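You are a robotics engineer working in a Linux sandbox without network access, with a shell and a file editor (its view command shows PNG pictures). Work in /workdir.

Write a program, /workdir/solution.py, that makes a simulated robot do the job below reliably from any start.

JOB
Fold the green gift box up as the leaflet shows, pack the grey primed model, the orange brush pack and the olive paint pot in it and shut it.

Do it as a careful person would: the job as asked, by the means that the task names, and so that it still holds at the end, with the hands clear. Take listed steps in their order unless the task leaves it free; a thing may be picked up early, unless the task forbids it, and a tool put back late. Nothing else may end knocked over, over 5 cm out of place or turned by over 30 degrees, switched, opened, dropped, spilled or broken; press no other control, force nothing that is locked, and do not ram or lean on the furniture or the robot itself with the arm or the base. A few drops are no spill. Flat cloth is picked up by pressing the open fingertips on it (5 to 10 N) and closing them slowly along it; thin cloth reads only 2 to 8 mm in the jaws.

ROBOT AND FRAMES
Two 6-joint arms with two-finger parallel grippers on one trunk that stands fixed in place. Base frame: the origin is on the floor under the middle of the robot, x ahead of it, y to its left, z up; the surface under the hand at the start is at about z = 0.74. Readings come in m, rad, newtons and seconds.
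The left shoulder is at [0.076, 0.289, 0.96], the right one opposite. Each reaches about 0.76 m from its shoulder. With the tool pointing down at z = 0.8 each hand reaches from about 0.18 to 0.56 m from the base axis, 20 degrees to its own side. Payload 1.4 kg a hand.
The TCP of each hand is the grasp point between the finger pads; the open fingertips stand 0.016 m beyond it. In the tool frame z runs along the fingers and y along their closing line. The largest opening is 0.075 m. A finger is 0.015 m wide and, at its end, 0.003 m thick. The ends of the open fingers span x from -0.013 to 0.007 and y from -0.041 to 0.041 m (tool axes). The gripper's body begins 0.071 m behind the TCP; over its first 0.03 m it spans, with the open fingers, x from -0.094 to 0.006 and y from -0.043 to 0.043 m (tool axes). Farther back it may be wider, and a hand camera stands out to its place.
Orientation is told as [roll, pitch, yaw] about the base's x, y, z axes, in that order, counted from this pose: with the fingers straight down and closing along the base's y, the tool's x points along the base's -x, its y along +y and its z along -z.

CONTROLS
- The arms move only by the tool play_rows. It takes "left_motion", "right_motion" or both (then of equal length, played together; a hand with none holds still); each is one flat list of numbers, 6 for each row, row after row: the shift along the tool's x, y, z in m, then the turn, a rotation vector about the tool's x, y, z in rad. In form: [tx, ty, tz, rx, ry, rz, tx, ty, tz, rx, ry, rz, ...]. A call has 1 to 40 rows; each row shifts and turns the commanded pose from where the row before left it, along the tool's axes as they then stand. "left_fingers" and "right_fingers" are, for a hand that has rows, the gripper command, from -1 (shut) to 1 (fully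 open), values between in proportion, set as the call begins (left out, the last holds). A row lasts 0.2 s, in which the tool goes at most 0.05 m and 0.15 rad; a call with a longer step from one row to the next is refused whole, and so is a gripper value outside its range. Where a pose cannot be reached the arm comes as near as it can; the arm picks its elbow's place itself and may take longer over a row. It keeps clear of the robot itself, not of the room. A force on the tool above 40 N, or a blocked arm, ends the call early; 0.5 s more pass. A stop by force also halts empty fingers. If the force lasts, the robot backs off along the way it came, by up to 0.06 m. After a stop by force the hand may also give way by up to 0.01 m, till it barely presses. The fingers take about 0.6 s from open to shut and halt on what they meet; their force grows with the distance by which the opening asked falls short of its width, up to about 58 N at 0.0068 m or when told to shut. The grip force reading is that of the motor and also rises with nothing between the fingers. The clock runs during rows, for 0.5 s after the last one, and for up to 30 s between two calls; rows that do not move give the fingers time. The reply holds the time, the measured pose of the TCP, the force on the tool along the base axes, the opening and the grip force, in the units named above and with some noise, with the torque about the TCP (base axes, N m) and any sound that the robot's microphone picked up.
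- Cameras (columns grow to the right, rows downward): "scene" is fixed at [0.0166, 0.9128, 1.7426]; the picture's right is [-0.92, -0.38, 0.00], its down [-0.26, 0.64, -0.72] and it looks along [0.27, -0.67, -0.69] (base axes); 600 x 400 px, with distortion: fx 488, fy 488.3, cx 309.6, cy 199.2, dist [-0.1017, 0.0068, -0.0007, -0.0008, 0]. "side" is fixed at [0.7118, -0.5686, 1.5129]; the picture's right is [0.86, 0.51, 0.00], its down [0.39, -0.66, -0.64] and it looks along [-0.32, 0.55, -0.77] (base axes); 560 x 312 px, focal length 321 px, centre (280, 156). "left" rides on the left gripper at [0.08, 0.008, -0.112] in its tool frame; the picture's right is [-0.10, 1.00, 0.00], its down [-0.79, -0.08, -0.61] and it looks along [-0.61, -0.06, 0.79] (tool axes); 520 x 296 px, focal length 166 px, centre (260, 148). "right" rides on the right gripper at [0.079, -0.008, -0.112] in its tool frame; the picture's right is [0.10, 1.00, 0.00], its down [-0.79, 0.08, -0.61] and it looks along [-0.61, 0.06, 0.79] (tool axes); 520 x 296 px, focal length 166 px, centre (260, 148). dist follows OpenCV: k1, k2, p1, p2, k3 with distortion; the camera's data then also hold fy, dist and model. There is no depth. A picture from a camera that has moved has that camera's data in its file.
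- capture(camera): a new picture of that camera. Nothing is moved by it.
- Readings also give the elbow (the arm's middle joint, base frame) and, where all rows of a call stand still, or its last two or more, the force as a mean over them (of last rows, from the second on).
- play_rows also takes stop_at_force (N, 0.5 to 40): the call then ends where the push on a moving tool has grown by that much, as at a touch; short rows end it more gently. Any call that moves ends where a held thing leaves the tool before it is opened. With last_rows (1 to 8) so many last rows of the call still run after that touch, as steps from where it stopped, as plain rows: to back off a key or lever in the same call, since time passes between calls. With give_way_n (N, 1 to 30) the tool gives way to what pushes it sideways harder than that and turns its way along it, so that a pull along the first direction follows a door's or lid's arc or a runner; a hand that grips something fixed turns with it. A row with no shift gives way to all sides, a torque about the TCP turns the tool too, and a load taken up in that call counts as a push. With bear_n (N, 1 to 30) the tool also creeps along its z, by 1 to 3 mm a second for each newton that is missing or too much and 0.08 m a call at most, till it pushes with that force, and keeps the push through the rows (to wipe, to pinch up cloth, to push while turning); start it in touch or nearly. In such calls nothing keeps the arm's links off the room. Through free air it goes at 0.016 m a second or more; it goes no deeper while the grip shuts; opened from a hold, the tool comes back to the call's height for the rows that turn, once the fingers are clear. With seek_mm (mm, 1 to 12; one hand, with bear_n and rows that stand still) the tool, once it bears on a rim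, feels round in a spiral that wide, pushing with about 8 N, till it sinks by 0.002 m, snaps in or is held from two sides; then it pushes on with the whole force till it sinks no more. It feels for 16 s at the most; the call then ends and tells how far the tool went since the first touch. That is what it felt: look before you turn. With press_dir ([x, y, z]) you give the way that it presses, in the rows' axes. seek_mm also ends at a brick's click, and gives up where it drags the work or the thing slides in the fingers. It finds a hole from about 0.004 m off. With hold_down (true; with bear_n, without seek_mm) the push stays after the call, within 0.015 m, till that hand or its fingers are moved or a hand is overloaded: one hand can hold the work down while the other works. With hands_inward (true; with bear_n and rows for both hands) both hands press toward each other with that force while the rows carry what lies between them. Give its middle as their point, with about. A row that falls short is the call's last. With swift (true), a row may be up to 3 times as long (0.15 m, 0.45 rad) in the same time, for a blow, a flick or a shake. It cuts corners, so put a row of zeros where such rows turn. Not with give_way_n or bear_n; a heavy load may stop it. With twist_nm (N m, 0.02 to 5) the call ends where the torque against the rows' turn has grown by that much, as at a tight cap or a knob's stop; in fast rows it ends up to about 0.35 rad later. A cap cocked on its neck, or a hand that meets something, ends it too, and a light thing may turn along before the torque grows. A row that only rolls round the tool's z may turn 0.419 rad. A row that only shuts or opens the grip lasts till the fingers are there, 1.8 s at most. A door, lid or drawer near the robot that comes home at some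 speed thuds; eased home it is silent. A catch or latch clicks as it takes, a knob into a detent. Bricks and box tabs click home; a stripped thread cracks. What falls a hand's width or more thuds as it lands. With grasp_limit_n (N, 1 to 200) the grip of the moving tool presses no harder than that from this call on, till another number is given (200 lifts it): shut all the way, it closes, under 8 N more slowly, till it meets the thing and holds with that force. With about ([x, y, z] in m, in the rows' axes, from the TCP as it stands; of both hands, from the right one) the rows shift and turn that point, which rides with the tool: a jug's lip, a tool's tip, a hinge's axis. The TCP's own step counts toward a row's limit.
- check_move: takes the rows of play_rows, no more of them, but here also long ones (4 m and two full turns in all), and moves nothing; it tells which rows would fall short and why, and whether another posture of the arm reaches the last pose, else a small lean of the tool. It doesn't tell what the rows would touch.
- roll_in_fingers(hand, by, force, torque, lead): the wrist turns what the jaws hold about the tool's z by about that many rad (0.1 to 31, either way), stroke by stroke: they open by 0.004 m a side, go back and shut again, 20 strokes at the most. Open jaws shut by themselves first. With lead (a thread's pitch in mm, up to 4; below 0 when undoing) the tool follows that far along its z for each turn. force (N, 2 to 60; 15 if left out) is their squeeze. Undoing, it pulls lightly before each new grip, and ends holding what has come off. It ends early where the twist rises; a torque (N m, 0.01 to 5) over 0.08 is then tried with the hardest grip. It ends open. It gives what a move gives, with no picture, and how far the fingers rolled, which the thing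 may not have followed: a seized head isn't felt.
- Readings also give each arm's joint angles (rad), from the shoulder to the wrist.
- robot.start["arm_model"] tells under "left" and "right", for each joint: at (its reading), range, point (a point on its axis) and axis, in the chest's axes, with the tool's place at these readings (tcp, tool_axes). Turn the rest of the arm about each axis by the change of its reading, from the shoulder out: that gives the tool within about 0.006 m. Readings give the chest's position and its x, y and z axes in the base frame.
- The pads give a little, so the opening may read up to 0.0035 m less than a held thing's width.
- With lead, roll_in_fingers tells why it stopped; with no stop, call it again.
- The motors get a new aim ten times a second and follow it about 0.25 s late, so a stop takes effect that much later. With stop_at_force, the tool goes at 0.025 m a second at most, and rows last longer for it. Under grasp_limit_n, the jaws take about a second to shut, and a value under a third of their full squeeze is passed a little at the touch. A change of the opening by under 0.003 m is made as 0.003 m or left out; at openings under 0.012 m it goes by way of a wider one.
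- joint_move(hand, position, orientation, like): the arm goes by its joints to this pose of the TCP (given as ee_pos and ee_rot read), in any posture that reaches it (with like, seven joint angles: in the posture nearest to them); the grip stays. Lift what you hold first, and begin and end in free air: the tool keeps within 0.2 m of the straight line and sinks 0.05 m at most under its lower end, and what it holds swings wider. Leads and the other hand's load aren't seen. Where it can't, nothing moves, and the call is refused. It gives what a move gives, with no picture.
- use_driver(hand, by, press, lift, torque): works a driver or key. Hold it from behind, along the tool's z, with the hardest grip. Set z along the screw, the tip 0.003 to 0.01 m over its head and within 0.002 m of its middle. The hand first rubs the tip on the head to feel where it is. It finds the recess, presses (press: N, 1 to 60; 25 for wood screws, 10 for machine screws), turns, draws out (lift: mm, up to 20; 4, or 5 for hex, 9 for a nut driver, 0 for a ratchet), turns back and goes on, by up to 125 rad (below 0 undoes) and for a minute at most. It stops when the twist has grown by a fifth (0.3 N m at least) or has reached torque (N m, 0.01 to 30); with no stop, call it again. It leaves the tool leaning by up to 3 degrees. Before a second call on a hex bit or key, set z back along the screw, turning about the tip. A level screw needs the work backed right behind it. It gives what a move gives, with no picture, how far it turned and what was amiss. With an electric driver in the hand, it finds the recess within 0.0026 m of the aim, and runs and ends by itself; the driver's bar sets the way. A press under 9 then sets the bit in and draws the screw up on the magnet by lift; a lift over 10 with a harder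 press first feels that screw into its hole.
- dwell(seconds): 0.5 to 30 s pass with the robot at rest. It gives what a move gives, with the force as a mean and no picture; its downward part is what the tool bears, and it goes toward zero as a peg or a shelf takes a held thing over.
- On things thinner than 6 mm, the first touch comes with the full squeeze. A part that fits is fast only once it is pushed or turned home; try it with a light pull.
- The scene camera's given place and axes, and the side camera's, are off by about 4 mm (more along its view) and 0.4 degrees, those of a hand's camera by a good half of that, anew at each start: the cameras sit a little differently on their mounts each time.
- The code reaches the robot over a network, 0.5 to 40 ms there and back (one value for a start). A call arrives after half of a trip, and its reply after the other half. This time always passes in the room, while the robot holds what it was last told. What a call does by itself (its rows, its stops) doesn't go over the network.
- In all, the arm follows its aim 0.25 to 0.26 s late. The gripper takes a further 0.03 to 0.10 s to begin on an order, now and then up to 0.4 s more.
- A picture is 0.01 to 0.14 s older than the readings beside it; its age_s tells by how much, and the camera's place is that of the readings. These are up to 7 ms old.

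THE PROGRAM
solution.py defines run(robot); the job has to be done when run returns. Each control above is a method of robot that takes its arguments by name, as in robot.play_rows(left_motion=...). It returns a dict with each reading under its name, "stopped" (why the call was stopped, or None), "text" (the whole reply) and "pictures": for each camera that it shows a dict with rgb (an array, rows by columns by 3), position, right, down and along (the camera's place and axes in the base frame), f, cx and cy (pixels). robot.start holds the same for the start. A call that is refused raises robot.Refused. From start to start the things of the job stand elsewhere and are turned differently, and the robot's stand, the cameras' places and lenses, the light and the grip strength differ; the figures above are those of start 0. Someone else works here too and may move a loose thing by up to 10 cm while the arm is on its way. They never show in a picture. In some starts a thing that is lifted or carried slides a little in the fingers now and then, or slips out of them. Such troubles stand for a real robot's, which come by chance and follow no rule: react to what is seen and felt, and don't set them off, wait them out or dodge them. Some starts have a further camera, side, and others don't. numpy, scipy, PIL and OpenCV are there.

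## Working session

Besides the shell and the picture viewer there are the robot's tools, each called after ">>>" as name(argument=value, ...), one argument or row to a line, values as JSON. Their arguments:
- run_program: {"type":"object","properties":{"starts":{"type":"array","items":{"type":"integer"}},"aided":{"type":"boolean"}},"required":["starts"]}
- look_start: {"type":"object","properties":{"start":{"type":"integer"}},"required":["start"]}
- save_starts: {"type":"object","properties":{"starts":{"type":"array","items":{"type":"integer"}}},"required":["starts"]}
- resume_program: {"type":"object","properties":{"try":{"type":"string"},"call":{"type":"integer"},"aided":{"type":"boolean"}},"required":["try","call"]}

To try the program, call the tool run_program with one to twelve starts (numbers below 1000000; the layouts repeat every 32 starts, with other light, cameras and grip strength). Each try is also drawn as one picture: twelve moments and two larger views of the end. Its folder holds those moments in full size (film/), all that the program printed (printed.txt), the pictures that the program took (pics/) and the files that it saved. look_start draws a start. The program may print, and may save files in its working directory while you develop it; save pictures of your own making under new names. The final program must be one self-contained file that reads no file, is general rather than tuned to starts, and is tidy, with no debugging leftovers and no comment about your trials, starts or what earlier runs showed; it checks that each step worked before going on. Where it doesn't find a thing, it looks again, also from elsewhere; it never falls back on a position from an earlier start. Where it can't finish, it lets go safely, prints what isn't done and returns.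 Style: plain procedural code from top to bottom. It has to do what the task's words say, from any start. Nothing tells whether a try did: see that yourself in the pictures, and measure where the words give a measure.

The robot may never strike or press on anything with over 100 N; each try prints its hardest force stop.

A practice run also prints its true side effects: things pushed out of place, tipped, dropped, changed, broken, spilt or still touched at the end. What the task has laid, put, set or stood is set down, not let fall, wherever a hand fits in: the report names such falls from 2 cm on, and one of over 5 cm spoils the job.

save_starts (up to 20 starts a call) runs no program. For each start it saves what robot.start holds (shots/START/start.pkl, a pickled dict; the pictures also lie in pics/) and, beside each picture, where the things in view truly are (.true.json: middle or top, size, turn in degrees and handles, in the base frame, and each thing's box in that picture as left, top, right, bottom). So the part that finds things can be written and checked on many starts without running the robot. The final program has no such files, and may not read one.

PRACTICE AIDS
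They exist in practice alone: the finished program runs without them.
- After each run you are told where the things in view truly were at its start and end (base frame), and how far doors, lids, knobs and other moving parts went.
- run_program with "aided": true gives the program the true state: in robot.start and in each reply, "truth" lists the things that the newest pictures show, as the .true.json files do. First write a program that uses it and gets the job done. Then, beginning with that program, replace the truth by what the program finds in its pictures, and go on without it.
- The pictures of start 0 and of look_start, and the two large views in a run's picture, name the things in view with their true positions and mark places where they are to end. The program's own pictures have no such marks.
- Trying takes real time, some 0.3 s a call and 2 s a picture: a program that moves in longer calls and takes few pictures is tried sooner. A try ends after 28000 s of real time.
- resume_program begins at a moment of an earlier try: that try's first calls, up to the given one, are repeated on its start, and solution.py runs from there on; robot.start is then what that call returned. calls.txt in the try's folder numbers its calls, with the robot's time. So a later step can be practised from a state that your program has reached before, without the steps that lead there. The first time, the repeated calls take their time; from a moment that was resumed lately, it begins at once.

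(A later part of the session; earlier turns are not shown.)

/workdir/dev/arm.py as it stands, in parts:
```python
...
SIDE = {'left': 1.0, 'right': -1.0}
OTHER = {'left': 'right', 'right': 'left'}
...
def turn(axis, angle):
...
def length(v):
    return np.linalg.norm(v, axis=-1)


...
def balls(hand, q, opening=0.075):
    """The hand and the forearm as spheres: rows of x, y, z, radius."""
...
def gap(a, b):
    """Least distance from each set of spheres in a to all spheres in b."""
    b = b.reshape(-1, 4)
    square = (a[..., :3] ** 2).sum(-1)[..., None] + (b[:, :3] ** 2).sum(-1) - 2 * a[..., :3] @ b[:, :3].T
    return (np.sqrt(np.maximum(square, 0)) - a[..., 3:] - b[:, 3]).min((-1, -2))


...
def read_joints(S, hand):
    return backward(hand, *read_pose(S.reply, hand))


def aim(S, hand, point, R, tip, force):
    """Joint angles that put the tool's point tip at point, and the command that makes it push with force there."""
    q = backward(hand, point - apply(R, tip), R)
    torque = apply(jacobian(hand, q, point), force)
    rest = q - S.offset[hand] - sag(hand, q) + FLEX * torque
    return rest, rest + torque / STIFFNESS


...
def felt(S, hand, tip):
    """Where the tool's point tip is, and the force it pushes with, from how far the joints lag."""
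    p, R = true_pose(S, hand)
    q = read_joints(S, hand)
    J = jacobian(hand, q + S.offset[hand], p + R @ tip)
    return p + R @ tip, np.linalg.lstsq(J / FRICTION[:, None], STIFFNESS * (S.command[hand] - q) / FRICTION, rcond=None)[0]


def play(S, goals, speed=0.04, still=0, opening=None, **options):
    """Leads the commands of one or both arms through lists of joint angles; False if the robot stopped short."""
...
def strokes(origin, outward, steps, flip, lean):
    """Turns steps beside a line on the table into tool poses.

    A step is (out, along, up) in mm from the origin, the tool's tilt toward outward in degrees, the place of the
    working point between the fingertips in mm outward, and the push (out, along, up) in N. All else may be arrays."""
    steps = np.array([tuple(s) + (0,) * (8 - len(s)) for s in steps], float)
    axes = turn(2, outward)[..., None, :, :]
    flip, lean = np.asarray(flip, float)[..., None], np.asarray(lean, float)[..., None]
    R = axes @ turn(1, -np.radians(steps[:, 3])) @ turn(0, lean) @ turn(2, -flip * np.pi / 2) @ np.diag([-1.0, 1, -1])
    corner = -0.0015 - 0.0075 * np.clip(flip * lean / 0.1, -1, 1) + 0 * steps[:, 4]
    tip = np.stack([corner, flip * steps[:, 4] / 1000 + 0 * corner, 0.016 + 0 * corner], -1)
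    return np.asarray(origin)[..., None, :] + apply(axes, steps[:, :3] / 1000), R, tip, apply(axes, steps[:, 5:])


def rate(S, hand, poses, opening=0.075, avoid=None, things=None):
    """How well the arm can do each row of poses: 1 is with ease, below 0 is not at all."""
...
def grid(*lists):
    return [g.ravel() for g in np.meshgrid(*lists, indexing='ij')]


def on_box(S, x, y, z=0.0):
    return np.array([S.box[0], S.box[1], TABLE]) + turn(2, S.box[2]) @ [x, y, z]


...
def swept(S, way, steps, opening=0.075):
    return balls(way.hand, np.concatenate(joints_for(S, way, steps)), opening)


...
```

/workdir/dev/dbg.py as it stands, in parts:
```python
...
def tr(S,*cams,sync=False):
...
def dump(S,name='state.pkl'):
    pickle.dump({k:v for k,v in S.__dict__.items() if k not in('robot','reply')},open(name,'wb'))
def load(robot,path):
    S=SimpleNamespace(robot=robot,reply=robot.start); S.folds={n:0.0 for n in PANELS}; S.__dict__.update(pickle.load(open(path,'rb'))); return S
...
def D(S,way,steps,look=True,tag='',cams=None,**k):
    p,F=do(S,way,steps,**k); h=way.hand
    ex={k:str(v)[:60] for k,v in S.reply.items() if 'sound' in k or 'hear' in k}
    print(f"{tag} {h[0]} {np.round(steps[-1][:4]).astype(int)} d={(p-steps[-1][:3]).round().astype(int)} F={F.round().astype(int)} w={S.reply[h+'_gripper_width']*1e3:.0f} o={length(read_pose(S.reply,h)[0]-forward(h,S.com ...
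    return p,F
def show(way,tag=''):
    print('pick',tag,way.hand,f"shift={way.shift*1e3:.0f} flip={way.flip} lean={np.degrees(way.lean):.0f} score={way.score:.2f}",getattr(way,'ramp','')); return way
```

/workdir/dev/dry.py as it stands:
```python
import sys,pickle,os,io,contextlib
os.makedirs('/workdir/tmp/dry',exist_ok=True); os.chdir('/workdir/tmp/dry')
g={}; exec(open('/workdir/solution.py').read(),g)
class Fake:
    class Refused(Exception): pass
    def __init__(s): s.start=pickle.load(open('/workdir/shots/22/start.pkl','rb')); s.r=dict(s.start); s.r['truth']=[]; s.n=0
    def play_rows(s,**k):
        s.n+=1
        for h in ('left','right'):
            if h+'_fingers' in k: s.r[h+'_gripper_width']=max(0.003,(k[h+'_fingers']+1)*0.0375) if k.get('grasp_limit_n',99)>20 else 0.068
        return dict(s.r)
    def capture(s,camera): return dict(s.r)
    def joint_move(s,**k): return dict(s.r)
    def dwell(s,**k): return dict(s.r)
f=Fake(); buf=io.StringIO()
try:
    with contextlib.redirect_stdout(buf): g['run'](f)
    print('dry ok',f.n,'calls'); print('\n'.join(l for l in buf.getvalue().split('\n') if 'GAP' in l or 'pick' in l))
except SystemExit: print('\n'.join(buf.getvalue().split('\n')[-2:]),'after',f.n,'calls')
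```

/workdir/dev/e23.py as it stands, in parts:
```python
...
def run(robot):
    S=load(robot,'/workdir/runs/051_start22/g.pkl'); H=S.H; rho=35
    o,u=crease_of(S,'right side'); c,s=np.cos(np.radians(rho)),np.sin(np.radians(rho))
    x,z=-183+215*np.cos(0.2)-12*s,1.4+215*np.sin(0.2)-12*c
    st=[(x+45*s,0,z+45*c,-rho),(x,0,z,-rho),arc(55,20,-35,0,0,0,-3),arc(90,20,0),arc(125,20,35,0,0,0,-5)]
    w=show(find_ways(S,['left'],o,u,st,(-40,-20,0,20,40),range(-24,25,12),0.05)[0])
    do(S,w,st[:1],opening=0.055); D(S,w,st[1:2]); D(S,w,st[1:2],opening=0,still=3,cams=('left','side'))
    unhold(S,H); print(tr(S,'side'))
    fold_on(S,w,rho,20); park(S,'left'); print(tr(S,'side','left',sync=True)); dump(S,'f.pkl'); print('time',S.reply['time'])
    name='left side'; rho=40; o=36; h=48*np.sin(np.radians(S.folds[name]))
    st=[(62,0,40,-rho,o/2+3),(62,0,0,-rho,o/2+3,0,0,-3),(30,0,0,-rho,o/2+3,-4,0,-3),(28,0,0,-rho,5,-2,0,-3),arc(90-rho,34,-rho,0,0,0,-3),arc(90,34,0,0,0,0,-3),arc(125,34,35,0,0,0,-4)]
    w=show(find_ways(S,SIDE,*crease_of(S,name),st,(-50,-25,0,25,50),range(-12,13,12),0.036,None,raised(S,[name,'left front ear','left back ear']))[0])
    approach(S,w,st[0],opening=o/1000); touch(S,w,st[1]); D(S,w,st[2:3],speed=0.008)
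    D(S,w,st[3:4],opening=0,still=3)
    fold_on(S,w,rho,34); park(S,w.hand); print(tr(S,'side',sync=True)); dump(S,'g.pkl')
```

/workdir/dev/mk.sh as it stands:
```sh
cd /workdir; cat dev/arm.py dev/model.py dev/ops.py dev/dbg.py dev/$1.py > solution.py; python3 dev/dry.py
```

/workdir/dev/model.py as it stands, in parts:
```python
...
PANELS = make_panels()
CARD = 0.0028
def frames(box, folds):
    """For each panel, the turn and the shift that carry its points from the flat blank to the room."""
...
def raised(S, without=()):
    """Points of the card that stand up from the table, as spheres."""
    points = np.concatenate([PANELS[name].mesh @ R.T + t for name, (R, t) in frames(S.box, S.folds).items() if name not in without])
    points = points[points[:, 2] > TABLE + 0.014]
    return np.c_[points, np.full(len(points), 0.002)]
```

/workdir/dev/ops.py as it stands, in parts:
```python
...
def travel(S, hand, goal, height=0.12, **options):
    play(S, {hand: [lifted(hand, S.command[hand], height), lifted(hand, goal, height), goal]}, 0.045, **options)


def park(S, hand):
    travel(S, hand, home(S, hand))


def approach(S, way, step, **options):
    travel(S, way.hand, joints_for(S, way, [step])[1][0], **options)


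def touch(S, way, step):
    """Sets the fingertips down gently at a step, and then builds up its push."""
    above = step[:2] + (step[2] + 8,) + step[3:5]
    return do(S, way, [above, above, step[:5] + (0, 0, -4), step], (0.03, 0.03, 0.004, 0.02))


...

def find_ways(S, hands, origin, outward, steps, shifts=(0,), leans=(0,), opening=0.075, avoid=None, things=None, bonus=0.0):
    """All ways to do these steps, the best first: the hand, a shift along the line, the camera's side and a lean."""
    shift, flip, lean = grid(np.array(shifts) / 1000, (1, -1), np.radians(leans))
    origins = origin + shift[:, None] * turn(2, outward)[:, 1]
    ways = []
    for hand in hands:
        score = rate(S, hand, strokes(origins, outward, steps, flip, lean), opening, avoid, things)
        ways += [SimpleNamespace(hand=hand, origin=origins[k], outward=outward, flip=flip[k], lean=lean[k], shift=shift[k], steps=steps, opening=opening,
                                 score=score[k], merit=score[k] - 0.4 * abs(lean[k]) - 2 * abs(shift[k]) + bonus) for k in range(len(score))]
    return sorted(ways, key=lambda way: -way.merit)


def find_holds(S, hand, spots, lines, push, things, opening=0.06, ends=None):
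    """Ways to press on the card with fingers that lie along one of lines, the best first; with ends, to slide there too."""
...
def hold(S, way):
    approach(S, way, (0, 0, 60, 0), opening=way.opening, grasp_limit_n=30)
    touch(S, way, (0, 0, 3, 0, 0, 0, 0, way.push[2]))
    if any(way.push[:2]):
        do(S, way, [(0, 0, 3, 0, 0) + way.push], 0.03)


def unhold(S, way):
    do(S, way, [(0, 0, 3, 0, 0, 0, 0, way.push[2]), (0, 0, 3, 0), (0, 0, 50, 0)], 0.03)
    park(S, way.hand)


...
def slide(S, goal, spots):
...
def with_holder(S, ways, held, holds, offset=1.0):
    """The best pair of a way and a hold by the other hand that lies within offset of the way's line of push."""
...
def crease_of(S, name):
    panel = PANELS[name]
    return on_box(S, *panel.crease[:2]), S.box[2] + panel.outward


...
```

```bash
cd /workdir; sed -i 's/range(-24,25,12),0.05)/range(-36,37,12),0.05)/; s/range(-12,13,12)/range(-24,25,12)/; s/x+45\*s,0,z+45\*c/x+35*s,0,z+35*c/' dev/e23.py; sh dev/mk.sh e23
```

```text
dry ok 21 calls
pick  left shift=0 flip=1 lean=-36 score=0.98 
pick  left shift=50 flip=-1 lean=12 score=0.35 
```

>>> resume_program(
  try="051_start22",
  call=58,
  aided=true,
)

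```text
start 22: the program ran to its end; ended at 146 s after 38 calls; force stops 0; side effects: none; picture: runs/052_start22/film.png
truly, at the start (base frame, m): green gift box middle [0.38, 0.076, 0.741], turned 2.0 degrees; grey primed model middle [0.477, -0.145, 0.757], turned -62.0 degrees; green gift box inside top [0.38, 0.078, 0.743], turned 2.0 degrees; orange brush pack middle [0.321, -0.212, 0.75], turned 0.0 degrees; olive paint pot middle [0.309, -0.15, 0.756], turned -64.0 degrees; green gift box left side middle [0.264, 0.073, 0.741], turned to 0.0 degrees (shut 90.0, open 0.0); green gift box left back ear middle [0.261, 0.173, 0.741], turned to 0.0 degrees (shut 90.0, open 0.0); green gift box back wall middle [0.377, 0.177, 0.741], turned to -0.0 degrees (shut 90.0, open 0.0); green gift box inner wall middle [0.384, -0.081, 0.741], turned to -0.0 degrees (shut 90.0, open 0.0); green gift box wall top middle [0.383, -0.053, 0.741], turned to -0.0 degrees (shut 90.0, open 0.0); green gift box left front ear middle [0.267, -0.03, 0.741], turned to -0.0 degrees (shut 90.0, open 0.0); green gift box front wall middle [0.383, -0.025, 0.741], turned to -0.0 degrees (shut 90.0, open 0.0); green gift box left lid wing middle [0.268, 0.273, 0.741], turned to 0.0 degrees (shut 90.0, open 0.0); green gift box lid middle [0.374, 0.273, 0.741], turned to 0.0 degrees (shut 90.0, open 0.0); green gift box right side middle [0.496, 0.079, 0.741], turned to 0.0 degrees (shut 90.0, open 0.0); green gift box right back ear middle [0.493, 0.18, 0.741], turned to 0.0 degrees (shut 90.0, open 0.0)
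truly, at the end (base frame, m): green gift box middle [0.407, 0.087, 0.742], turned 32.0 degrees; grey primed model middle [0.477, -0.145, 0.757], turned -62.0 degrees; green gift box inside top [0.406, 0.088, 0.743], turned 32.0 degrees; orange brush pack middle [0.321, -0.212, 0.75], turned 0.0 degrees; olive paint pot middle [0.309, -0.15, 0.756], turned -64.0 degrees; green gift box lid flap middle [0.255, 0.332, 0.742], turned to -0.7 degrees (shut 90.0, open 0.0); green gift box lid middle [0.303, 0.254, 0.742], turned to 0.2 degrees (shut 90.0, open 0.0); green gift box right lid wing middle [0.391, 0.313, 0.742], turned to 0.1 degrees (shut 90.0, open 0.0); blue box lid middle [0.436, -0.545, 0.757], turned -90.0 degrees; green gift box left lid wing middle [0.212, 0.201, 0.742], turned to 1.4 degrees (shut 90.0, open 0.0); green gift box right back ear middle [0.44, 0.226, 0.764], turned to 0.0 degrees (shut 90.0, open 0.0); green gift box back wall middle [0.354, 0.173, 0.742], turned to -0.0 degrees (shut 90.0, open 0.0); green gift box left back ear middle [0.268, 0.119, 0.764], turned to 0.7 degrees (shut 90.0, open 0.0); green gift box right side middle [0.493, 0.14, 0.764], turned to 67.5 degrees (shut 90.0, open 0.0); green gift box left front ear middle [0.375, -0.054, 0.764], turned to -0.0 degrees (shut 90.0, open 0.0); green gift box left side middle [0.321, 0.033, 0.764], turned to 66.4 degrees (shut 90.0, open 0.0)
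truly, parts that move: green gift box left side turns from 90 (shut) to 0 (open) degrees: 0 at the start, 0 to 122.6 on the way, 66.4 at the end; green gift box left back ear turns from 90 (shut) to 0 (open) degrees: 0 at the start, 0 to 0.7 on the way, 0.7 at the end; green gift box back wall turns from 90 (shut) to 0 (open) degrees: -0 at the start, -1 to 9.9 on the way, -0 at the end; green gift box inner wall turns from 90 (shut) to 0 (open) degrees: -0 at the start, -0 to 0.1 on the way, 0.1 at the end; green gift box wall top turns from 90 (shut) to 0 (open) degrees: -0 at the start, -0.1 to -0 on the way, -0.1 at the end; green gift box left front ear turns from 90 (shut) to 0 (open) degrees: -0 at the start, -0 to -0 on the way, -0 at the end; green gift box front wall turns from 90 (shut) to 0 (open) degrees: -0 at the start, -0 to 1.3 on the way, 0.7 at the end; green gift box left lid wing turns from 90 (shut) to 0 (open) degrees: 0 at the start, 0 to 4.3 on the way, 1.4 at the end
pick  left shift=0 flip=1 lean=-36 score=0.98 
 l [21 0 34 -35] d=[-3 3 -9] F=[1 0 2] w=54 o=10  
 l [21 0 34 -35] d=[-6 0 -1] F=[1 0 0] w=2 o=5   LS=5 RS=48 box=[0 0 0 8]
 LS=16
 l [2 0 21 -5] d=[0 2 1] F=[0 -1 -5] w=2 o=16   RS=84 box=[-2 -1  0 -1]
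 l [-11 0 18 35] d=[0 -2 3] F=[2 -1 -7] w=2 o=42   RS=125 box=[ 1 -2  0 -1]
 l [6 0 20 -18] d=[2 -3 1] F=[0 0 0] w=40 o=3   RS=68 box=[ 5 -3 -1  0]
 l [25 0 80 -15] d=[-2 -2 -4] F=[0 1 2] w=40 o=5  

time 122.0
pick  left shift=50 flip=-1 lean=12 score=0.55 
 l [30 0 0 -40] d=[-9 -1 2] F=[-2 0 -2] w=36 o=11   LS=17 box=[ 9 10  1  0]
 l [28 0 0 -40] d=[-25 -4 22] F=[2 0 -6] w=2 o=33   LS=42 box=[19 16  1  0]
 l [6 0 35 -10] d=[-8 -3 1] F=[2 0 -4] w=2 o=14   LS=76 BW=-1 box=[6 7 0 1]
 l [-20 0 29 35] d=[-9 -2 2] F=[2 1 -6] w=2 o=20   LS=123
 l [11 0 34 -18] d=[-1 1 1] F=[0 0 0] w=40 o=2   LS=66 box=[5 1 0 0]
 l [25 0 80 -15] d=[-1 -1 -4] F=[0 0 1] w=40 o=4
```

```bash
cd /workdir; tail -1 runs/052_start22/calls.txt; python3 - <<'E'
s=open('dev/arm.py').read()
s=s.replace("corner = -0.0015 - 0.0075 * np.clip(flip * lean / 0.1, -1, 1) + 0 * steps[:, 4]","corner = -0.0015 - 0.0075 * np.clip(R[..., 2, 0] / 0.1, -1, 1)")
open('dev/arm.py','w').write(s)
s=open('dev/ops.py').read()
s=s.replace("things=None, bonus=0.0):","things=None, bonus=0.0, flips=(1, -1)):").replace("grid(np.array(shifts) / 1000, (1, -1),","grid(np.array(shifts) / 1000, flips,")
open('dev/ops.py','w').write(s)
exec(open('dev/arm.py').read())
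for f in (0,0.5,1,2): print(f,strokes(np.zeros(3),0.0,[(0,0,0,0)],f,0.3)[1][0][:,0], strokes(np.zeros(3),0.0,[(0,0,0,0)],f,0.3)[2])
E
cat > dev/e24.py <<'E'
def ear_steps(s):
    return [(42,34*s,75,0),(42,34*s,26,0),(15,34*s,26,0,0,-1.5,0,0),(-5,30*s,26,0,0,-1.7,-1.2*s,0),(-22,12*s,26,0,0,-0.7,-2*s,0),(-24,-8*s,26,0,0,0.5,-2.2*s,0),(-24,-22*s,26,0,0,1.5,-1.8*s,0),(-40,0,30,0),(-40,0,85,0)]
def run(robot):
    S=load(robot,'/workdir/runs/052_start22/g.pkl'); print(tr(S,'side',sync=True))
    for end,sy,spots in (('front',-1,[(x,y) for x in (-0.04,0.0,0.04) for y in (0.03,0.06,0.1,0.15)]),('back',1,[(x,y) for x in (-0.04,0.0,0.04) for y in (-0.03,-0.06,-0.11,-0.15)])):
        hand='right' if sy<0 else 'left'; ways=[]
        for side,sx in (('right',1),('left',-1)):
            s=sx*sy; o=on_box(S,0.0914*sx,0.0732*sy); u=crease_of(S,side+' side')[1]
            ways.append(show(find_ways(S,[hand],o,u,ear_steps(s),(0,),(-20,-10,0,10,20),0.0,flips=[-s*f for f in (0.5,0.75,1,1.25,-0.5,-0.75,-1,-1.25)])[0],side))
        sw=np.concatenate([swept(S,w,w.steps,0.0) for w in ways]).reshape(-1,4)
        hs=find_holds(S,OTHER[hand],np.array([on_box(S,*p) for p in spots]),np.arange(4)*np.pi/4,np.array([0,0,-13]),raised(S),0.0)
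        room=[min(h.merit,(gap(h.spheres,sw)-0.01)/0.02)-2*length(h.origin-on_box(S,0,0)) for h in hs]; H=show(hs[int(np.argmax(room))]); print('pick',max(room),spots[H.spot])
        hold(S,H)
        for w in ways:
            approach(S,w,w.steps[0],opening=0); D(S,w,w.steps[1:5],speed=0.015,cams=('side',hand)); D(S,w,w.steps[5:7],speed=0.012,still=8,cams=('side',hand)); D(S,w,w.steps[7:],speed=0.03,cams=('side',hand))
        park(S,hand); unhold(S,H); print(tr(S,'side',sync=True))
    dump(S,'f.pkl')
E
sh dev/mk.sh e24
```

```text
96 146.1 s capture
0 [-1.  0.  0.] [[-0.002  0.     0.016]]
0.5 [-0.707  0.676  0.209] [[-0.009  0.     0.016]]
1 [-0.     0.955  0.296] [[-0.009  0.     0.016]]
2 [1. 0. 0.] [[-0.002  0.     0.016]]
dry ok 26 calls
pick right right shift=0 flip=0.75 lean=0 score=-0.83 
pick left right shift=0 flip=-1.0 lean=0 score=1.00 
pick  left shift=0 flip=1 lean=0 score=1.00 
pick 0.6845934077146199 (0.04, 0.1)
pick right left shift=0 flip=-0.5 lean=0 score=1.00 
pick left left shift=0 flip=-0.75 lean=0 score=1.00 
pick  right shift=0 flip=1 lean=18 score=0.94 
pick 0.5439540810205594 (0.0, -0.15)
```

```bash
cd /workdir; cat > dev/e24.py <<'E'
def ear_steps(s,t):
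    return [(38,34*s,70,t),(38,34*s,26,t),(15,34*s,26,t,0,-1.5,0,0),(-5,30*s,26,t,0,-1.7,-1.2*s,0),(-22,12*s,26,t,0,-0.7,-2*s,0),(-24,-8*s,26,t,0,0.5,-2.2*s,0),(-24,-22*s,26,t,0,1.5,-1.8*s,0),(-40,0,30,t),(-40,0,85,t)]
def run(robot):
    S=load(robot,'/workdir/runs/052_start22/g.pkl'); print(tr(S,'side',sync=True))
    spots=[(x,y) for x in (-0.045,0.0,0.045) for y in (-0.15,-0.1,-0.04,0.04,0.1,0.15)]
    for end,sy in (('front',-1),('back',1)):
        for side,sx in (('right',1),('left',-1)):
            s=sx*sy; o=on_box(S,0.0914*sx,0.0732*sy); u=crease_of(S,side+' side')[1]; ways=[]
            for t in (0,10,20):
                ws=find_ways(S,SIDE,o,u,ear_steps(s,t),(0,),(-20,-10,0,10,20),0.0,bonus=-t/100,flips=[-s*f for f in (0.5,0.75,1,1.2)])
                for w in ws: w.ramp=t
                ways+=ws
            ways.sort(key=lambda w:-w.merit)
            holds={h:find_holds(S,h,np.array([on_box(S,*p) for p in spots]),np.arange(4)*np.pi/4,np.array([0,0,-13]),raised(S),0.0) for h in SIDE}
            for h in SIDE:
                for x in holds[h]: x.merit-=2*length(x.origin-o)
                holds[h].sort(key=lambda w:-w.merit)
            w,H,sc=with_holder(S,ways,lambda w:w.steps,holds); show(w,end+side); show(H); print('pick',sc,spots[H.spot]); hand=w.hand
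            hold(S,H)
            approach(S,w,w.steps[0],opening=0); D(S,w,w.steps[1:5],speed=0.015,cams=('side',hand)); D(S,w,w.steps[5:7],speed=0.012,still=8,cams=('side',hand)); D(S,w,w.steps[7:],speed=0.03,cams=('side',hand))
            park(S,hand); unhold(S,H); print(tr(S,'side',sync=True))
    dump(S,'f.pkl')
E
sh dev/mk.sh e24
```

```text
dry ok 36 calls
pick frontright left shift=0 flip=0.5 lean=-20 score=1.00 20
pick  right shift=0 flip=1 lean=0 score=1.00 
pick 0.9645685384988872 (-0.045, -0.15)
pick frontleft right shift=0 flip=-1.2 lean=0 score=1.00 0
pick  left shift=0 flip=-1 lean=0 score=1.00 
pick 1.0 (0.0, 0.1)
pick backright left shift=0 flip=-0.5 lean=0 score=1.00 0
pick  right shift=0 flip=-1 lean=18 score=0.97 
pick 0.9651890656436217 (-0.045, 0.15)
pick backleft right shift=0 flip=1.0 lean=-20 score=0.22 0
pick  left shift=0 flip=-1 lean=-18 score=1.00 
pick 0.22215285563409115 (0.045, 0.15)
```

>>> resume_program(
  try="052_start22",
  call=96,
  aided=true,
)

```text
start 22: the program crashed; ended at 223 s after 49 calls; force stops 0; side effects: none; picture: runs/053_start22/film.png
truly, at the start (base frame, m): green gift box middle [0.38, 0.076, 0.741], turned 2.0 degrees; grey primed model middle [0.477, -0.145, 0.757], turned -62.0 degrees; green gift box inside top [0.38, 0.078, 0.743], turned 2.0 degrees; orange brush pack middle [0.321, -0.212, 0.75], turned 0.0 degrees; olive paint pot middle [0.309, -0.15, 0.756], turned -64.0 degrees; green gift box left side middle [0.264, 0.073, 0.741], turned to 0.0 degrees (shut 90.0, open 0.0); green gift box left back ear middle [0.261, 0.173, 0.741], turned to 0.0 degrees (shut 90.0, open 0.0); green gift box back wall middle [0.377, 0.177, 0.741], turned to -0.0 degrees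 (shut 90.0, open 0.0); green gift box inner wall middle [0.384, -0.081, 0.741], turned to -0.0 degrees (shut 90.0, open 0.0); green gift box wall top middle [0.383, -0.053, 0.741], turned to -0.0 degrees (shut 90.0, open 0.0); green gift box left front ear middle [0.267, -0.03, 0.741], turned to -0.0 degrees (shut 90.0, open 0.0); green gift box front wall middle [0.383, -0.025, 0.741], turned to -0.0 degrees (shut 90.0, open 0.0); green gift box left lid wing middle [0.268, 0.273, 0.741], turned to 0.0 degrees (shut 90.0, open 0.0); green gift box lid middle [0.374, 0.273, 0.741], turned to 0.0 degrees (shut 90.0, open 0.0); green gift box right side middle [0.496, 0.079, 0.741], turned to 0.0 degrees (shut 90.0, open 0.0); green gift box right back ear middle [0.493, 0.18, 0.741], turned to 0.0 degrees (shut 90.0, open 0.0)
truly, at the end (base frame, m): green gift box middle [0.375, 0.072, 0.742], turned 39.0 degrees; grey primed model middle [0.477, -0.145, 0.757], turned -62.0 degrees; green gift box inside top [0.374, 0.074, 0.743], turned 39.0 degrees; orange brush pack middle [0.321, -0.212, 0.75], turned 0.0 degrees; olive paint pot middle [0.309, -0.15, 0.756], turned -64.0 degrees; green gift box lid flap middle [0.193, 0.297, 0.742], turned to -0.6 degrees (shut 90.0, open 0.0); green gift box right lid wing middle [0.331, 0.295, 0.742], turned to 0.1 degrees (shut 90.0, open 0.0); green gift box lid middle [0.251, 0.226, 0.742], turned to 0.1 degrees (shut 90.0, open 0.0); blue box lid middle [0.436, -0.545, 0.757], turned -90.0 degrees; green gift box right back ear middle [0.387, 0.183, 0.776], turned to 78.9 degrees (shut 90.0, open 0.0); green gift box left lid wing middle [0.167, 0.162, 0.742], turned to 1.4 degrees (shut 90.0, open 0.0); green gift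 box back wall middle [0.311, 0.151, 0.742], turned to -0.0 degrees (shut 90.0, open 0.0); green gift box left back ear middle [0.231, 0.086, 0.763], turned to 0.7 degrees (shut 90.0, open 0.0); green gift box right side middle [0.455, 0.137, 0.763], turned to 63.0 degrees (shut 90.0, open 0.0); green gift box left front ear middle [0.362, -0.036, 0.777], turned to 82.6 degrees (shut 90.0, open 0.0)
truly, parts that move: green gift box left side turns from 90 (shut) to 0 (open) degrees: 0 at the start, 0 to 122.6 on the way, 61.2 at the end; green gift box left back ear turns from 90 (shut) to 0 (open) degrees: 0 at the start, 0 to 0.7 on the way, 0.7 at the end; green gift box back wall turns from 90 (shut) to 0 (open) degrees: -0 at the start, -1 to 1.4 on the way, -0 at the end; green gift box inner wall turns from 90 (shut) to 0 (open) degrees: -0 at the start, -0 to 0.8 on the way, 0.7 at the end; green gift box wall top turns from 90 (shut) to 0 (open) degrees: -0 at the start, -0.1 to 0.4 on the way, 0.4 at the end; green gift box left front ear turns from 90 (shut) to 0 (open) degrees: -0 at the start, -0 to 153.2 on the way, 82.6 at the end; green gift box front wall turns from 90 (shut) to 0 (open) degrees: -0 at the start, -1.6 to 1.3 on the way, -0 at the end; green gift box left lid wing turns from 90 (shut) to 0 (open) degrees: 0 at the start, 0 to 2.1 on the way, 1.4 at the end

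pick frontright left shift=0 flip=0.5 lean=-20 score=1.00 20
pick  right shift=0 flip=1 lean=0 score=1.00 
pick 0.9645685384988872 (-0.045, -0.15)
 l [-22 -12 26 20] d=[12 -5 6] F=[-2 2 -1] w=0 o=29   RS=98 RF=20 box=[-18  -4   6   0]
 l [-24 22 26 20] d=[20 -7 10] F=[-1 2 0] w=0 o=24   RS=90 RF=10 box=[-31  -7  10   0]
 l [-40 0 85 20] d=[3 -1 -8] F=[-1 1 3] w=0 o=8   RS=68 RF=6 FW=-2

pick frontleft right shift=0 flip=-1.0 lean=0 score=1.00 0
pick  left shift=0 flip=1 lean=0 score=1.00 
pick 1.0 (0.045, 0.1)
 r [-22 12 26 0] d=[-3 -4 5] F=[0 -2 -1] w=0 o=7   LS=89 LF=92 FW=0
 r [-24 -22 26 0] d=[12 -8 0] F=[0 -1 0] w=0 o=4   LS=62 LF=153
 r [-40 0 85 0] d=[3 -2 -3] F=[0 0 1] w=0 o=4   LF=83

pick backright left shift=0 flip=-0.5 lean=20 score=1.00 0
pick  right shift=0 flip=-1 lean=0 score=1.00 
pick 1.0 (-0.045, 0.1)
 l [-22 12 26 0] d=[1 1 1] F=[-1 -2 -1] w=0 o=14   RS=92 RB=63 box=[-1 -7 -3  0]
 l [-24 -22 26 0] d=[12 -11 2] F=[0 -1 -1] w=0 o=7   RS=63 RB=145
 l [-40 0 85 0] d=[1 1 -3] F=[0 0 1] w=0 o=3   RB=79

Traceback (most recent call last):
  File "solution.py", line 533, in run
    w,H,sc=with_holder(S,ways,lambda w:w.steps,holds); show(w,end+side); show(H); print('pick',sc,spots[H.spot]); hand=w.hand
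    ^^^^^^
TypeError: cannot unpack non-iterable NoneType object
```

```bash
cd /workdir; tail -1 runs/053_start22/calls.txt; cat > dev/push.py <<'E'

FINGER_FACES = np.array([(0, 0, 1, 16), (1, 0, 0.07, 7.1), (-1, 0, 1, 25), (0, 1, 0.36, 8.8), (0, -1, 0.36, 8.8), (0, 0, -1, 71)])
FINGER_FACES = FINGER_FACES / length(FINGER_FACES[:, :3])[:, None] * [1, 1, 1, 0.001]
TIP = np.array([-0.0015, 0, 0.016])


def fine_mesh(name, step=0.004):
    outline = PANELS[name].outline[:, :2]
    mesh = np.stack(grid(*[np.linspace(a, b, int((b - a) / step) + 2) for a, b in zip(outline.min(0), outline.max(0))]), 1)
    mesh = mesh[[cv2.pointPolygonTest(np.float32(outline * 1000), tuple(p * 1000), True) > -1 for p in mesh]]
    return np.c_[mesh, np.zeros(len(mesh))]


def finger_gap(points, tips, R):
    """How far each point is outside each face of the shut fingers."""
    return (((points - tips[..., None, :]) @ R) + TIP) @ FINGER_FACES[:, :3].T - FINGER_FACES[:, 3]


def tool_turns(tilts=(18, 36)):
    leans = [np.eye(3)] + [turn(2, a) @ turn(1, -np.radians(t)) @ turn(2, -a) for t in tilts for a in np.arange(8) * np.pi / 4]
    return np.array([M @ turn(2, a) @ np.diag([-1.0, 1, -1]) for M in leans for a in np.arange(12) * np.pi / 6])


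def push_ways(S, name, spot, stages, moment, tilts=(18, 36), hands=SIDE, rise=0.05):
    """Ways for the shut fingers to push a panel's outside through stages: each has fold angles, a stand-off and a share of the push."""
    R, mesh, panel = tool_turns(tilts), fine_mesh(name), PANELS[name]
    points, forces, room = [], [], np.ones(len(R))
    for folds, off, share in stages:
        placed = frames(S.box, {**S.folds, **folds})
        M, t = placed[name]
        normal, target = M[:, 2], M @ np.r_[spot, 0] + t
        near = mesh[length(mesh - np.r_[spot, 0]) < 0.05]
        outside = finger_gap(near @ M.T + t, target, R)
        rate_out = (normal @ R @ FINGER_FACES[:, :3].T)[:, None, :] + 1e-9
        leave, enter = np.where(rate_out > 0, -outside / rate_out, 1).min(-1), np.where(rate_out < 0, -outside / rate_out, -1).max(-1)
        back = np.where(enter < leave, leave, -1)
        lever = (near[back.argmax(1)] - panel.crease) @ turn(2, panel.outward)[:, 0]
        points.append(target - (back.max(1) + CARD / 2 + off)[:, None] * normal)
        forces.append((share * moment / np.maximum(lever, 0.02))[:, None] * normal)
        others = np.concatenate([PANELS[n].mesh @ A.T + b for n, (A, b) in placed.items() if n != name])
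        others = others[length(others - target) < 0.12]
        room = np.minimum(room, np.minimum((finger_gap(others, points[-1], R).max(-1).min(-1) - 0.003) / 0.006, (lever - 0.014) / 0.012))
    lift = np.array([0, 0, rise])
    points = np.stack([points[0] + lift] + points + [points[-1] + lift], 1)
    forces = np.stack([0 * forces[0]] + forces + [0 * forces[0]], 1)
    keep = np.flatnonzero(room > 0)
    poses = points[keep], np.broadcast_to(R[keep, None], points[keep].shape + (3,)), np.broadcast_to(TIP, points[keep].shape), forces[keep]
    ways = []
    for hand in hands:
        score = np.minimum(rate(S, hand, poses, 0.0), room[keep])
        ways += [SimpleNamespace(hand=hand, poses=[a[k] for a in poses], opening=0.0, score=score[k], merit=score[k] - 0.4 * np.arccos(-R[keep[k], 2, 2]))
                 for k in np.flatnonzero(score > -0.2)]
    return sorted(ways, key=lambda way: -way.merit)


def pair_up(S, ways, holds):
    best, top = None, -9.0
    for way in ways[:60]:
        near = [h for h in holds[OTHER[way.hand]] if way.merit + h.merit > top][:150]
        if near:
            spheres = balls(way.hand, np.concatenate(aim(S, way.hand, *way.poses)), way.opening)
            room = (gap(np.array([h.spheres for h in near]), spheres) - 0.012) / 0.02
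            scores = np.minimum([h.score for h in near], room)
            total = way.merit + np.array([h.merit - h.score for h in near]) + scores + 2 * np.minimum(np.minimum(scores, way.score) - 0.4, 0)
            if total.max() > top:
                top, best = total.max(), (way, near[total.argmax()], min(way.score, scores[total.argmax()]))
    return best


def follow(S, way, part, speed=0.02, fix=0, **options):
    poses = [a[part] for a in way.poses]
    rest, command = aim(S, way.hand, *poses)
    play(S, {way.hand: command}, speed, **options)
    for _ in range(fix):
        play(S, {way.hand: [S.command[way.hand] + 0.7 * (rest[-1] - read_joints(S, way.hand))]}, speed)
    point, force = felt(S, way.hand, poses[2][-1])
    return point - poses[0][-1], force


def F(S,way,part,cams=None,**k):
    d,f=follow(S,way,part,**k); A=turn(2,S.box[2]); h=way.hand
    ex={k:str(v)[:60] for k,v in S.reply.items() if 'sound' in k or 'hear' in k}
    print(f"{h[0]} {part.start}:{part.stop} d={(d@A*1e3).round().astype(int)} F={(f@A).round().astype(int)}".replace('  ',' ').replace('[ ','['),ex or '',tr(S,*(cams or ('side',h))))
def showp(S,way,tag=''):
    R=turn(2,-S.box[2])@way.poses[1][1]; print('pick',tag,way.hand,f'score={way.score:.2f} z={R[:,2].round(1)} x={R[:,0].round(1)}'); return way
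def holds_on(S,spots,push,near,things=None):
    holds={h:find_holds(S,h,np.array([on_box(S,*p) for p in spots]),np.arange(4)*np.pi/4,np.array(push,float),raised(S) if things is None else things,0.0) for h in SIDE}
    for h in SIDE:
        for x in holds[h]: x.merit-=2*length(x.origin-near)
        holds[h].sort(key=lambda w:-w.merit)
    return holds
E
sed -i 's#dev/dbg.py dev/\$1.py#dev/dbg.py dev/push.py dev/$1.py#' dev/mk.sh
cat > dev/e24.py <<'E'
def run(robot):
    S=load(robot,'/workdir/runs/052_start22/g.pkl'); print(tr(S,'side',sync=True))
    spots=[(x,y) for x in (-0.04,0.0,0.04) for y in (-0.04,0.0,0.04,0.16)]
    for end,sy in (('front',-1),('back',1)):
        for side,sx in (('right',1),('left',-1)):
            name=f'{side} {end} ear'; sn=side+' side'; a=S.folds[sn]
            stages=[({name:t,sn:a+da},off,sh) for t,da,off,sh in ((0,0,0.012,0),(10,16,0,1),(45,20,0,1),(80,12,0,1),(105,2,0,1),(128,-4,0,1),(100,0,0,0.4),(70,0,0.008,0))]
            ways=push_ways(S,name,(0.121*sx,0.109*sy),stages,0.05)
            w,H,sc=pair_up(S,ways,holds_on(S,spots,(0,0,-14),on_box(S,0.09*sx,0.07*sy))); showp(S,w,name); show(H); print('pick',sc,spots[H.spot]); hand=w.hand
            hold(S,H); travel(S,hand,aim(S,hand,*w.poses)[1][0],opening=0)
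            F(S,w,slice(1,5),speed=0.015); F(S,w,slice(5,7),speed=0.012,fix=1,still=5); F(S,w,slice(7,None),speed=0.03)
            park(S,hand); unhold(S,H); print(tr(S,'side',sync=True))
    dump(S,'f.pkl')
E
time sh dev/mk.sh e24
```

```text
145 223.3 s capture
dry ok 40 calls
pick right front ear left score=0.47 z=[ 0.1 -0.3 -1. ] x=[-0.9 -0.5  0.1]
pick  right shift=0 flip=-1 lean=18 score=1.00 
pick 0.466666666666666 (-0.04, 0.04)
pick left front ear right score=1.00 z=[ 0.  0. -1.] x=[-0.5  0.9  0. ]
pick  left shift=0 flip=1 lean=-36 score=1.00 
pick 1.0 (-0.04, 0.04)
pick right back ear left score=1.00 z=[ 0.  0. -1.] x=[-1. -0.  0.]
pick  right shift=0 flip=-1 lean=18 score=1.00 
pick 1.0 (-0.04, -0.04)
pick left back ear right score=0.41 z=[ 0.3  0.5 -0.8] x=[-0.4 -0.7 -0.6]
pick  left shift=0 flip=-1 lean=0 score=1.00 
pick 0.40518268636363175 (0.04, 0.04)
real	0m3.280s
user	0m3.041s
sys	0m0.374s
```

>>> resume_program(
  try="052_start22",
  call=96,
  aided=true,
)

```text
start 22: the program ran to its end; ended at 257 s after 69 calls; force stops 0; side effects: none; picture: runs/054_start22/film.png
truly, at the start (base frame, m): green gift box middle [0.38, 0.076, 0.741], turned 2.0 degrees; grey primed model middle [0.477, -0.145, 0.757], turned -62.0 degrees; green gift box inside top [0.38, 0.078, 0.743], turned 2.0 degrees; orange brush pack middle [0.321, -0.212, 0.75], turned 0.0 degrees; olive paint pot middle [0.309, -0.15, 0.756], turned -64.0 degrees; green gift box left side middle [0.264, 0.073, 0.741], turned to 0.0 degrees (shut 90.0, open 0.0); green gift box left back ear middle [0.261, 0.173, 0.741], turned to 0.0 degrees (shut 90.0, open 0.0); green gift box back wall middle [0.377, 0.177, 0.741], turned to -0.0 degrees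 (shut 90.0, open 0.0); green gift box inner wall middle [0.384, -0.081, 0.741], turned to -0.0 degrees (shut 90.0, open 0.0); green gift box wall top middle [0.383, -0.053, 0.741], turned to -0.0 degrees (shut 90.0, open 0.0); green gift box left front ear middle [0.267, -0.03, 0.741], turned to -0.0 degrees (shut 90.0, open 0.0); green gift box front wall middle [0.383, -0.025, 0.741], turned to -0.0 degrees (shut 90.0, open 0.0); green gift box left lid wing middle [0.268, 0.273, 0.741], turned to 0.0 degrees (shut 90.0, open 0.0); green gift box lid middle [0.374, 0.273, 0.741], turned to 0.0 degrees (shut 90.0, open 0.0); green gift box right side middle [0.496, 0.079, 0.741], turned to 0.0 degrees (shut 90.0, open 0.0); green gift box right back ear middle [0.493, 0.18, 0.741], turned to 0.0 degrees (shut 90.0, open 0.0)
truly, at the end (base frame, m): green gift box middle [0.407, 0.086, 0.742], turned 32.0 degrees; grey primed model middle [0.477, -0.145, 0.757], turned -62.0 degrees; green gift box inside top [0.406, 0.088, 0.743], turned 32.0 degrees; orange brush pack middle [0.321, -0.212, 0.75], turned 0.0 degrees; olive paint pot middle [0.309, -0.15, 0.756], turned -64.0 degrees; green gift box lid flap middle [0.255, 0.332, 0.742], turned to -0.6 degrees (shut 90.0, open 0.0); green gift box lid middle [0.304, 0.254, 0.742], turned to 0.1 degrees (shut 90.0, open 0.0); green gift box right lid wing middle [0.392, 0.312, 0.742], turned to 0.1 degrees (shut 90.0, open 0.0); blue box lid middle [0.436, -0.545, 0.757], turned -90.0 degrees; green gift box left lid wing middle [0.212, 0.201, 0.742], turned to 1.4 degrees (shut 90.0, open 0.0); green gift box right back ear middle [0.429, 0.198, 0.774], turned to 67.7 degrees (shut 90.0, open 0.0); green gift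 box back wall middle [0.354, 0.173, 0.742], turned to 0.0 degrees (shut 90.0, open 0.0); green gift box left back ear middle [0.293, 0.113, 0.776], turned to 69.3 degrees (shut 90.0, open 0.0); green gift box right side middle [0.493, 0.139, 0.764], turned to 68.0 degrees (shut 90.0, open 0.0); green gift box left side middle [0.318, 0.031, 0.762], turned to 56.3 degrees (shut 90.0, open 0.0); green gift box left front ear middle [0.381, -0.026, 0.777], turned to 72.3 degrees (shut 90.0, open 0.0)
truly, parts that move: green gift box left side turns from 90 (shut) to 0 (open) degrees: 0 at the start, 0 to 84.3 on the way, 56.3 at the end; green gift box left back ear turns from 90 (shut) to 0 (open) degrees: 0 at the start, 0 to 130.5 on the way, 69.3 at the end; green gift box back wall turns from 90 (shut) to 0 (open) degrees: -0 at the start, -0 to 0.8 on the way, 0 at the end; green gift box inner wall turns from 90 (shut) to 0 (open) degrees: -0 at the start, -0 to 1.4 on the way, 1.3 at the end; green gift box wall top turns from 90 (shut) to 0 (open) degrees: -0 at the start, -0.1 to 1 on the way, 0.9 at the end; green gift box left front ear turns from 90 (shut) to 0 (open) degrees: -0 at the start, -0 to 134.5 on the way, 72.3 at the end; green gift box front wall turns from 90 (shut) to 0 (open) degrees: -0 at the start, -2.9 to 0.7 on the way, 0.6 at the end; green gift box left lid wing turns from 90 (shut) to 0 (open) degrees: 0 at the start, 0 to 1.4 on the way, 1.4 at the end

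pick right front ear left score=0.47 z=[ 0.1 -0.3 -1. ] x=[-0.9 -0.5  0.1]
pick  right shift=0 flip=-1 lean=18 score=1.00 
pick 0.466666666666666 (-0.04, 0.04)
l 1:5 d=[20 0 -5] F=[-3 2 2]   RS=103 RF=18 FW=-3 BW=1
l 5:7 d=[1 3 -4] F=[0 1 2]   RS=68 RF=6 FW=1
l 7:None d=[-1 0 -6] F=[0 1 2]  

pick left front ear right score=1.00 z=[ 0.  0. -1.] x=[-0.5  0.9  0. ]
pick  left shift=0 flip=1 lean=-36 score=1.00 
pick 1.0 (-0.04, 0.04)
r 1:5 d=[-8 0 0] F=[1 1 0]   LS=84 LF=67
r 5:7 d=[-5 2 -2] F=[-1 0 2]   LS=57 LF=134
r 7:None d=[-3 1 -2] F=[0 0 1]   LF=72

pick right back ear left score=1.00 z=[ 0.  0. -1.] x=[-1. -0.  0.]
pick  right shift=0 flip=-1 lean=18 score=1.00 
pick 1.0 (-0.04, -0.04)
l 1:5 d=[4 -5 -4] F=[0 -1 2]   RS=84 RB=78
l 5:7 d=[5 -2 0] F=[-1 -1 0]   RS=70 RB=126
l 7:None d=[-2 -1 -6] F=[0 0 3]   RS=68 RB=68

pick left back ear left score=0.43 z=[-0.2 -0.3 -1. ] x=[ 0.5  0.8 -0.3]
pick  right shift=0 flip=-1 lean=36 score=0.68 
pick 0.4258323284895178 (0.0, -0.04)
l 1:5 d=[-4 1 -1] F=[1 -1 1]   LS=80 LB=54
l 5:7 d=[0 -3 -1] F=[0 0 2]   LS=56 LB=130
l 7:None d=[-2 0 -5] F=[0 1 5]   LB=69
```

```bash
cd /workdir; tail -1 runs/054_start22/calls.txt; sed -i 's/(lever - 0.014) \/ 0.012/(lever - least) \/ 0.01/; s/hands=SIDE, rise=0.05)/hands=SIDE, rise=0.05, least=0.026)/' dev/push.py
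cat > dev/e25.py <<'E'
def polar(angle, radius, tilt, finger, push, lift, across=0.0):
    c, s = np.cos(np.radians(angle)), np.sin(np.radians(angle))
    return (radius * c - across * s, 0, 1.4 + radius * s + across * c, tilt, finger, -push * c - lift * s, 0, -push * s + lift * c)
def run(robot):
    S=load(robot,'/workdir/runs/054_start22/f.pkl'); print(tr(S,'side',sync=True))
    goal=np.array([0.39,0.06,np.radians(8)])
    slide(S,goal+(goal-S.box)*0.25,[(x,y) for x in (-0.03,0.0,0.03) for y in (-0.15,-0.04,0.04,0.17)]); S.box=goal; tr(S,'side',sync=True); print('box',S.box[:2],np.degrees(S.box[2]))
    for h in SIDE: park(S,h)
    tr(S,'side',sync=True)
    spots=[(x,y) for x in (-0.04,0.0,0.04) for y in (-0.04,0.0,0.04,0.16)]
    for end,sy in (('front',-1),):
        for side,sx in (('right',1),):
            name=f'{side} {end} ear'; sn=side+' side'; a=S.folds[sn]
            stages=[({name:t,sn:a+da},off,sh) for t,da,off,sh in ((0,0,0.012,0),(10,16,0,1),(45,20,0,1),(80,12,0,1),(105,2,0,1),(128,-4,0,1),(100,0,0,0.4),(70,0,0.008,0))]
            ways=push_ways(S,name,(0.112*sx,0.117*sy),stages,0.05)
            w,H,sc=pair_up(S,ways,holds_on(S,spots,(0,0,-14),on_box(S,0.09*sx,0.07*sy))); showp(S,w,name); show(H); print('pick',sc,spots[H.spot]); hand=w.hand
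            hold(S,H); travel(S,hand,aim(S,hand,*w.poses)[1][0],opening=0)
            F(S,w,slice(1,5),speed=0.015); F(S,w,slice(5,7),speed=0.012,fix=1,still=5); F(S,w,slice(7,None),speed=0.03)
            park(S,hand); unhold(S,H); print(tr(S,'side',sync=True))
    dump(S,'f.pkl'); print('time',S.reply['time'])
    o,u=crease_of(S,'front wall'); A=turn(2,u); L=101.4; Q=9; P=3
    st=[(L+14,0,40,-12,20),(L+14,0,0,-12,20,0,0,-3),(L,0,0,-12,20,-Q,0,-2)]+[polar(a,L,a/4-12,20,Q,P*min(1,a/15),-1.4) for a in (2,8,15,25,35,45,55)]
    ways=find_ways(S,SIDE,o,u,st,(-15,0,15),range(-24,25,12),0.04)
    spots=np.array([o+A@[-d,y,0] for d in (0.06,0.08,0.1) for y in (-0.02,0,0.02)])
    holds={h:find_holds(S,h,spots,u+np.radians([0,45,90,135]),A@[4,0,-18],raised(S),0.0) for h in SIDE}
    w,H,sc=with_holder(S,ways,lambda way:way.steps[2:],holds,0.021); show(w); show(H); print('pick',sc,(H.origin-o)@A)
    hold(S,H); approach(S,w,st[0],opening=0.04,grasp_limit_n=200); touch(S,w,st[1]); D(S,w,st[2:3],speed=0.012)
    for q in (st[3:6],st[6:8],st[8:]): D(S,w,q,speed=0.012,cams=('side',w.hand))
    D(S,w,st[-1:],still=5,look=False)
    D(S,w,[polar(a,L,-5,20,q,0.3,-1.4) for a,q in ((40,7),(25,4))],speed=0.015,cams=('side',w.hand))
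    D(S,w,[polar(24,L+25,-5,20,0,0)],cams=('side',w.hand)); S.H=H; S.w=w; dump(S,'g.pkl')
E
time sh dev/mk.sh e25
```

```text
165 257.4 s capture
dry ok 29 calls
pick  left shift=0 flip=1 lean=0 score=1.00 
pick  right shift=0 flip=1 lean=0 score=1.00 
pick right front ear right score=1.00 z=[ 0.2  0.2 -1. ] x=[-0.4  0.9  0.1]
pick  left shift=0 flip=-1 lean=0 score=1.00 
pick 1.0 (0.04, 0.16)
pick  right shift=-15 flip=-1 lean=12 score=1.00 
pick  left shift=0 flip=1 lean=-36 score=1.00 
pick 0.9294548688669962 [-0.1  -0.02  0.  ]
real	0m2.241s
user	0m2.015s
sys	0m0.283s
```

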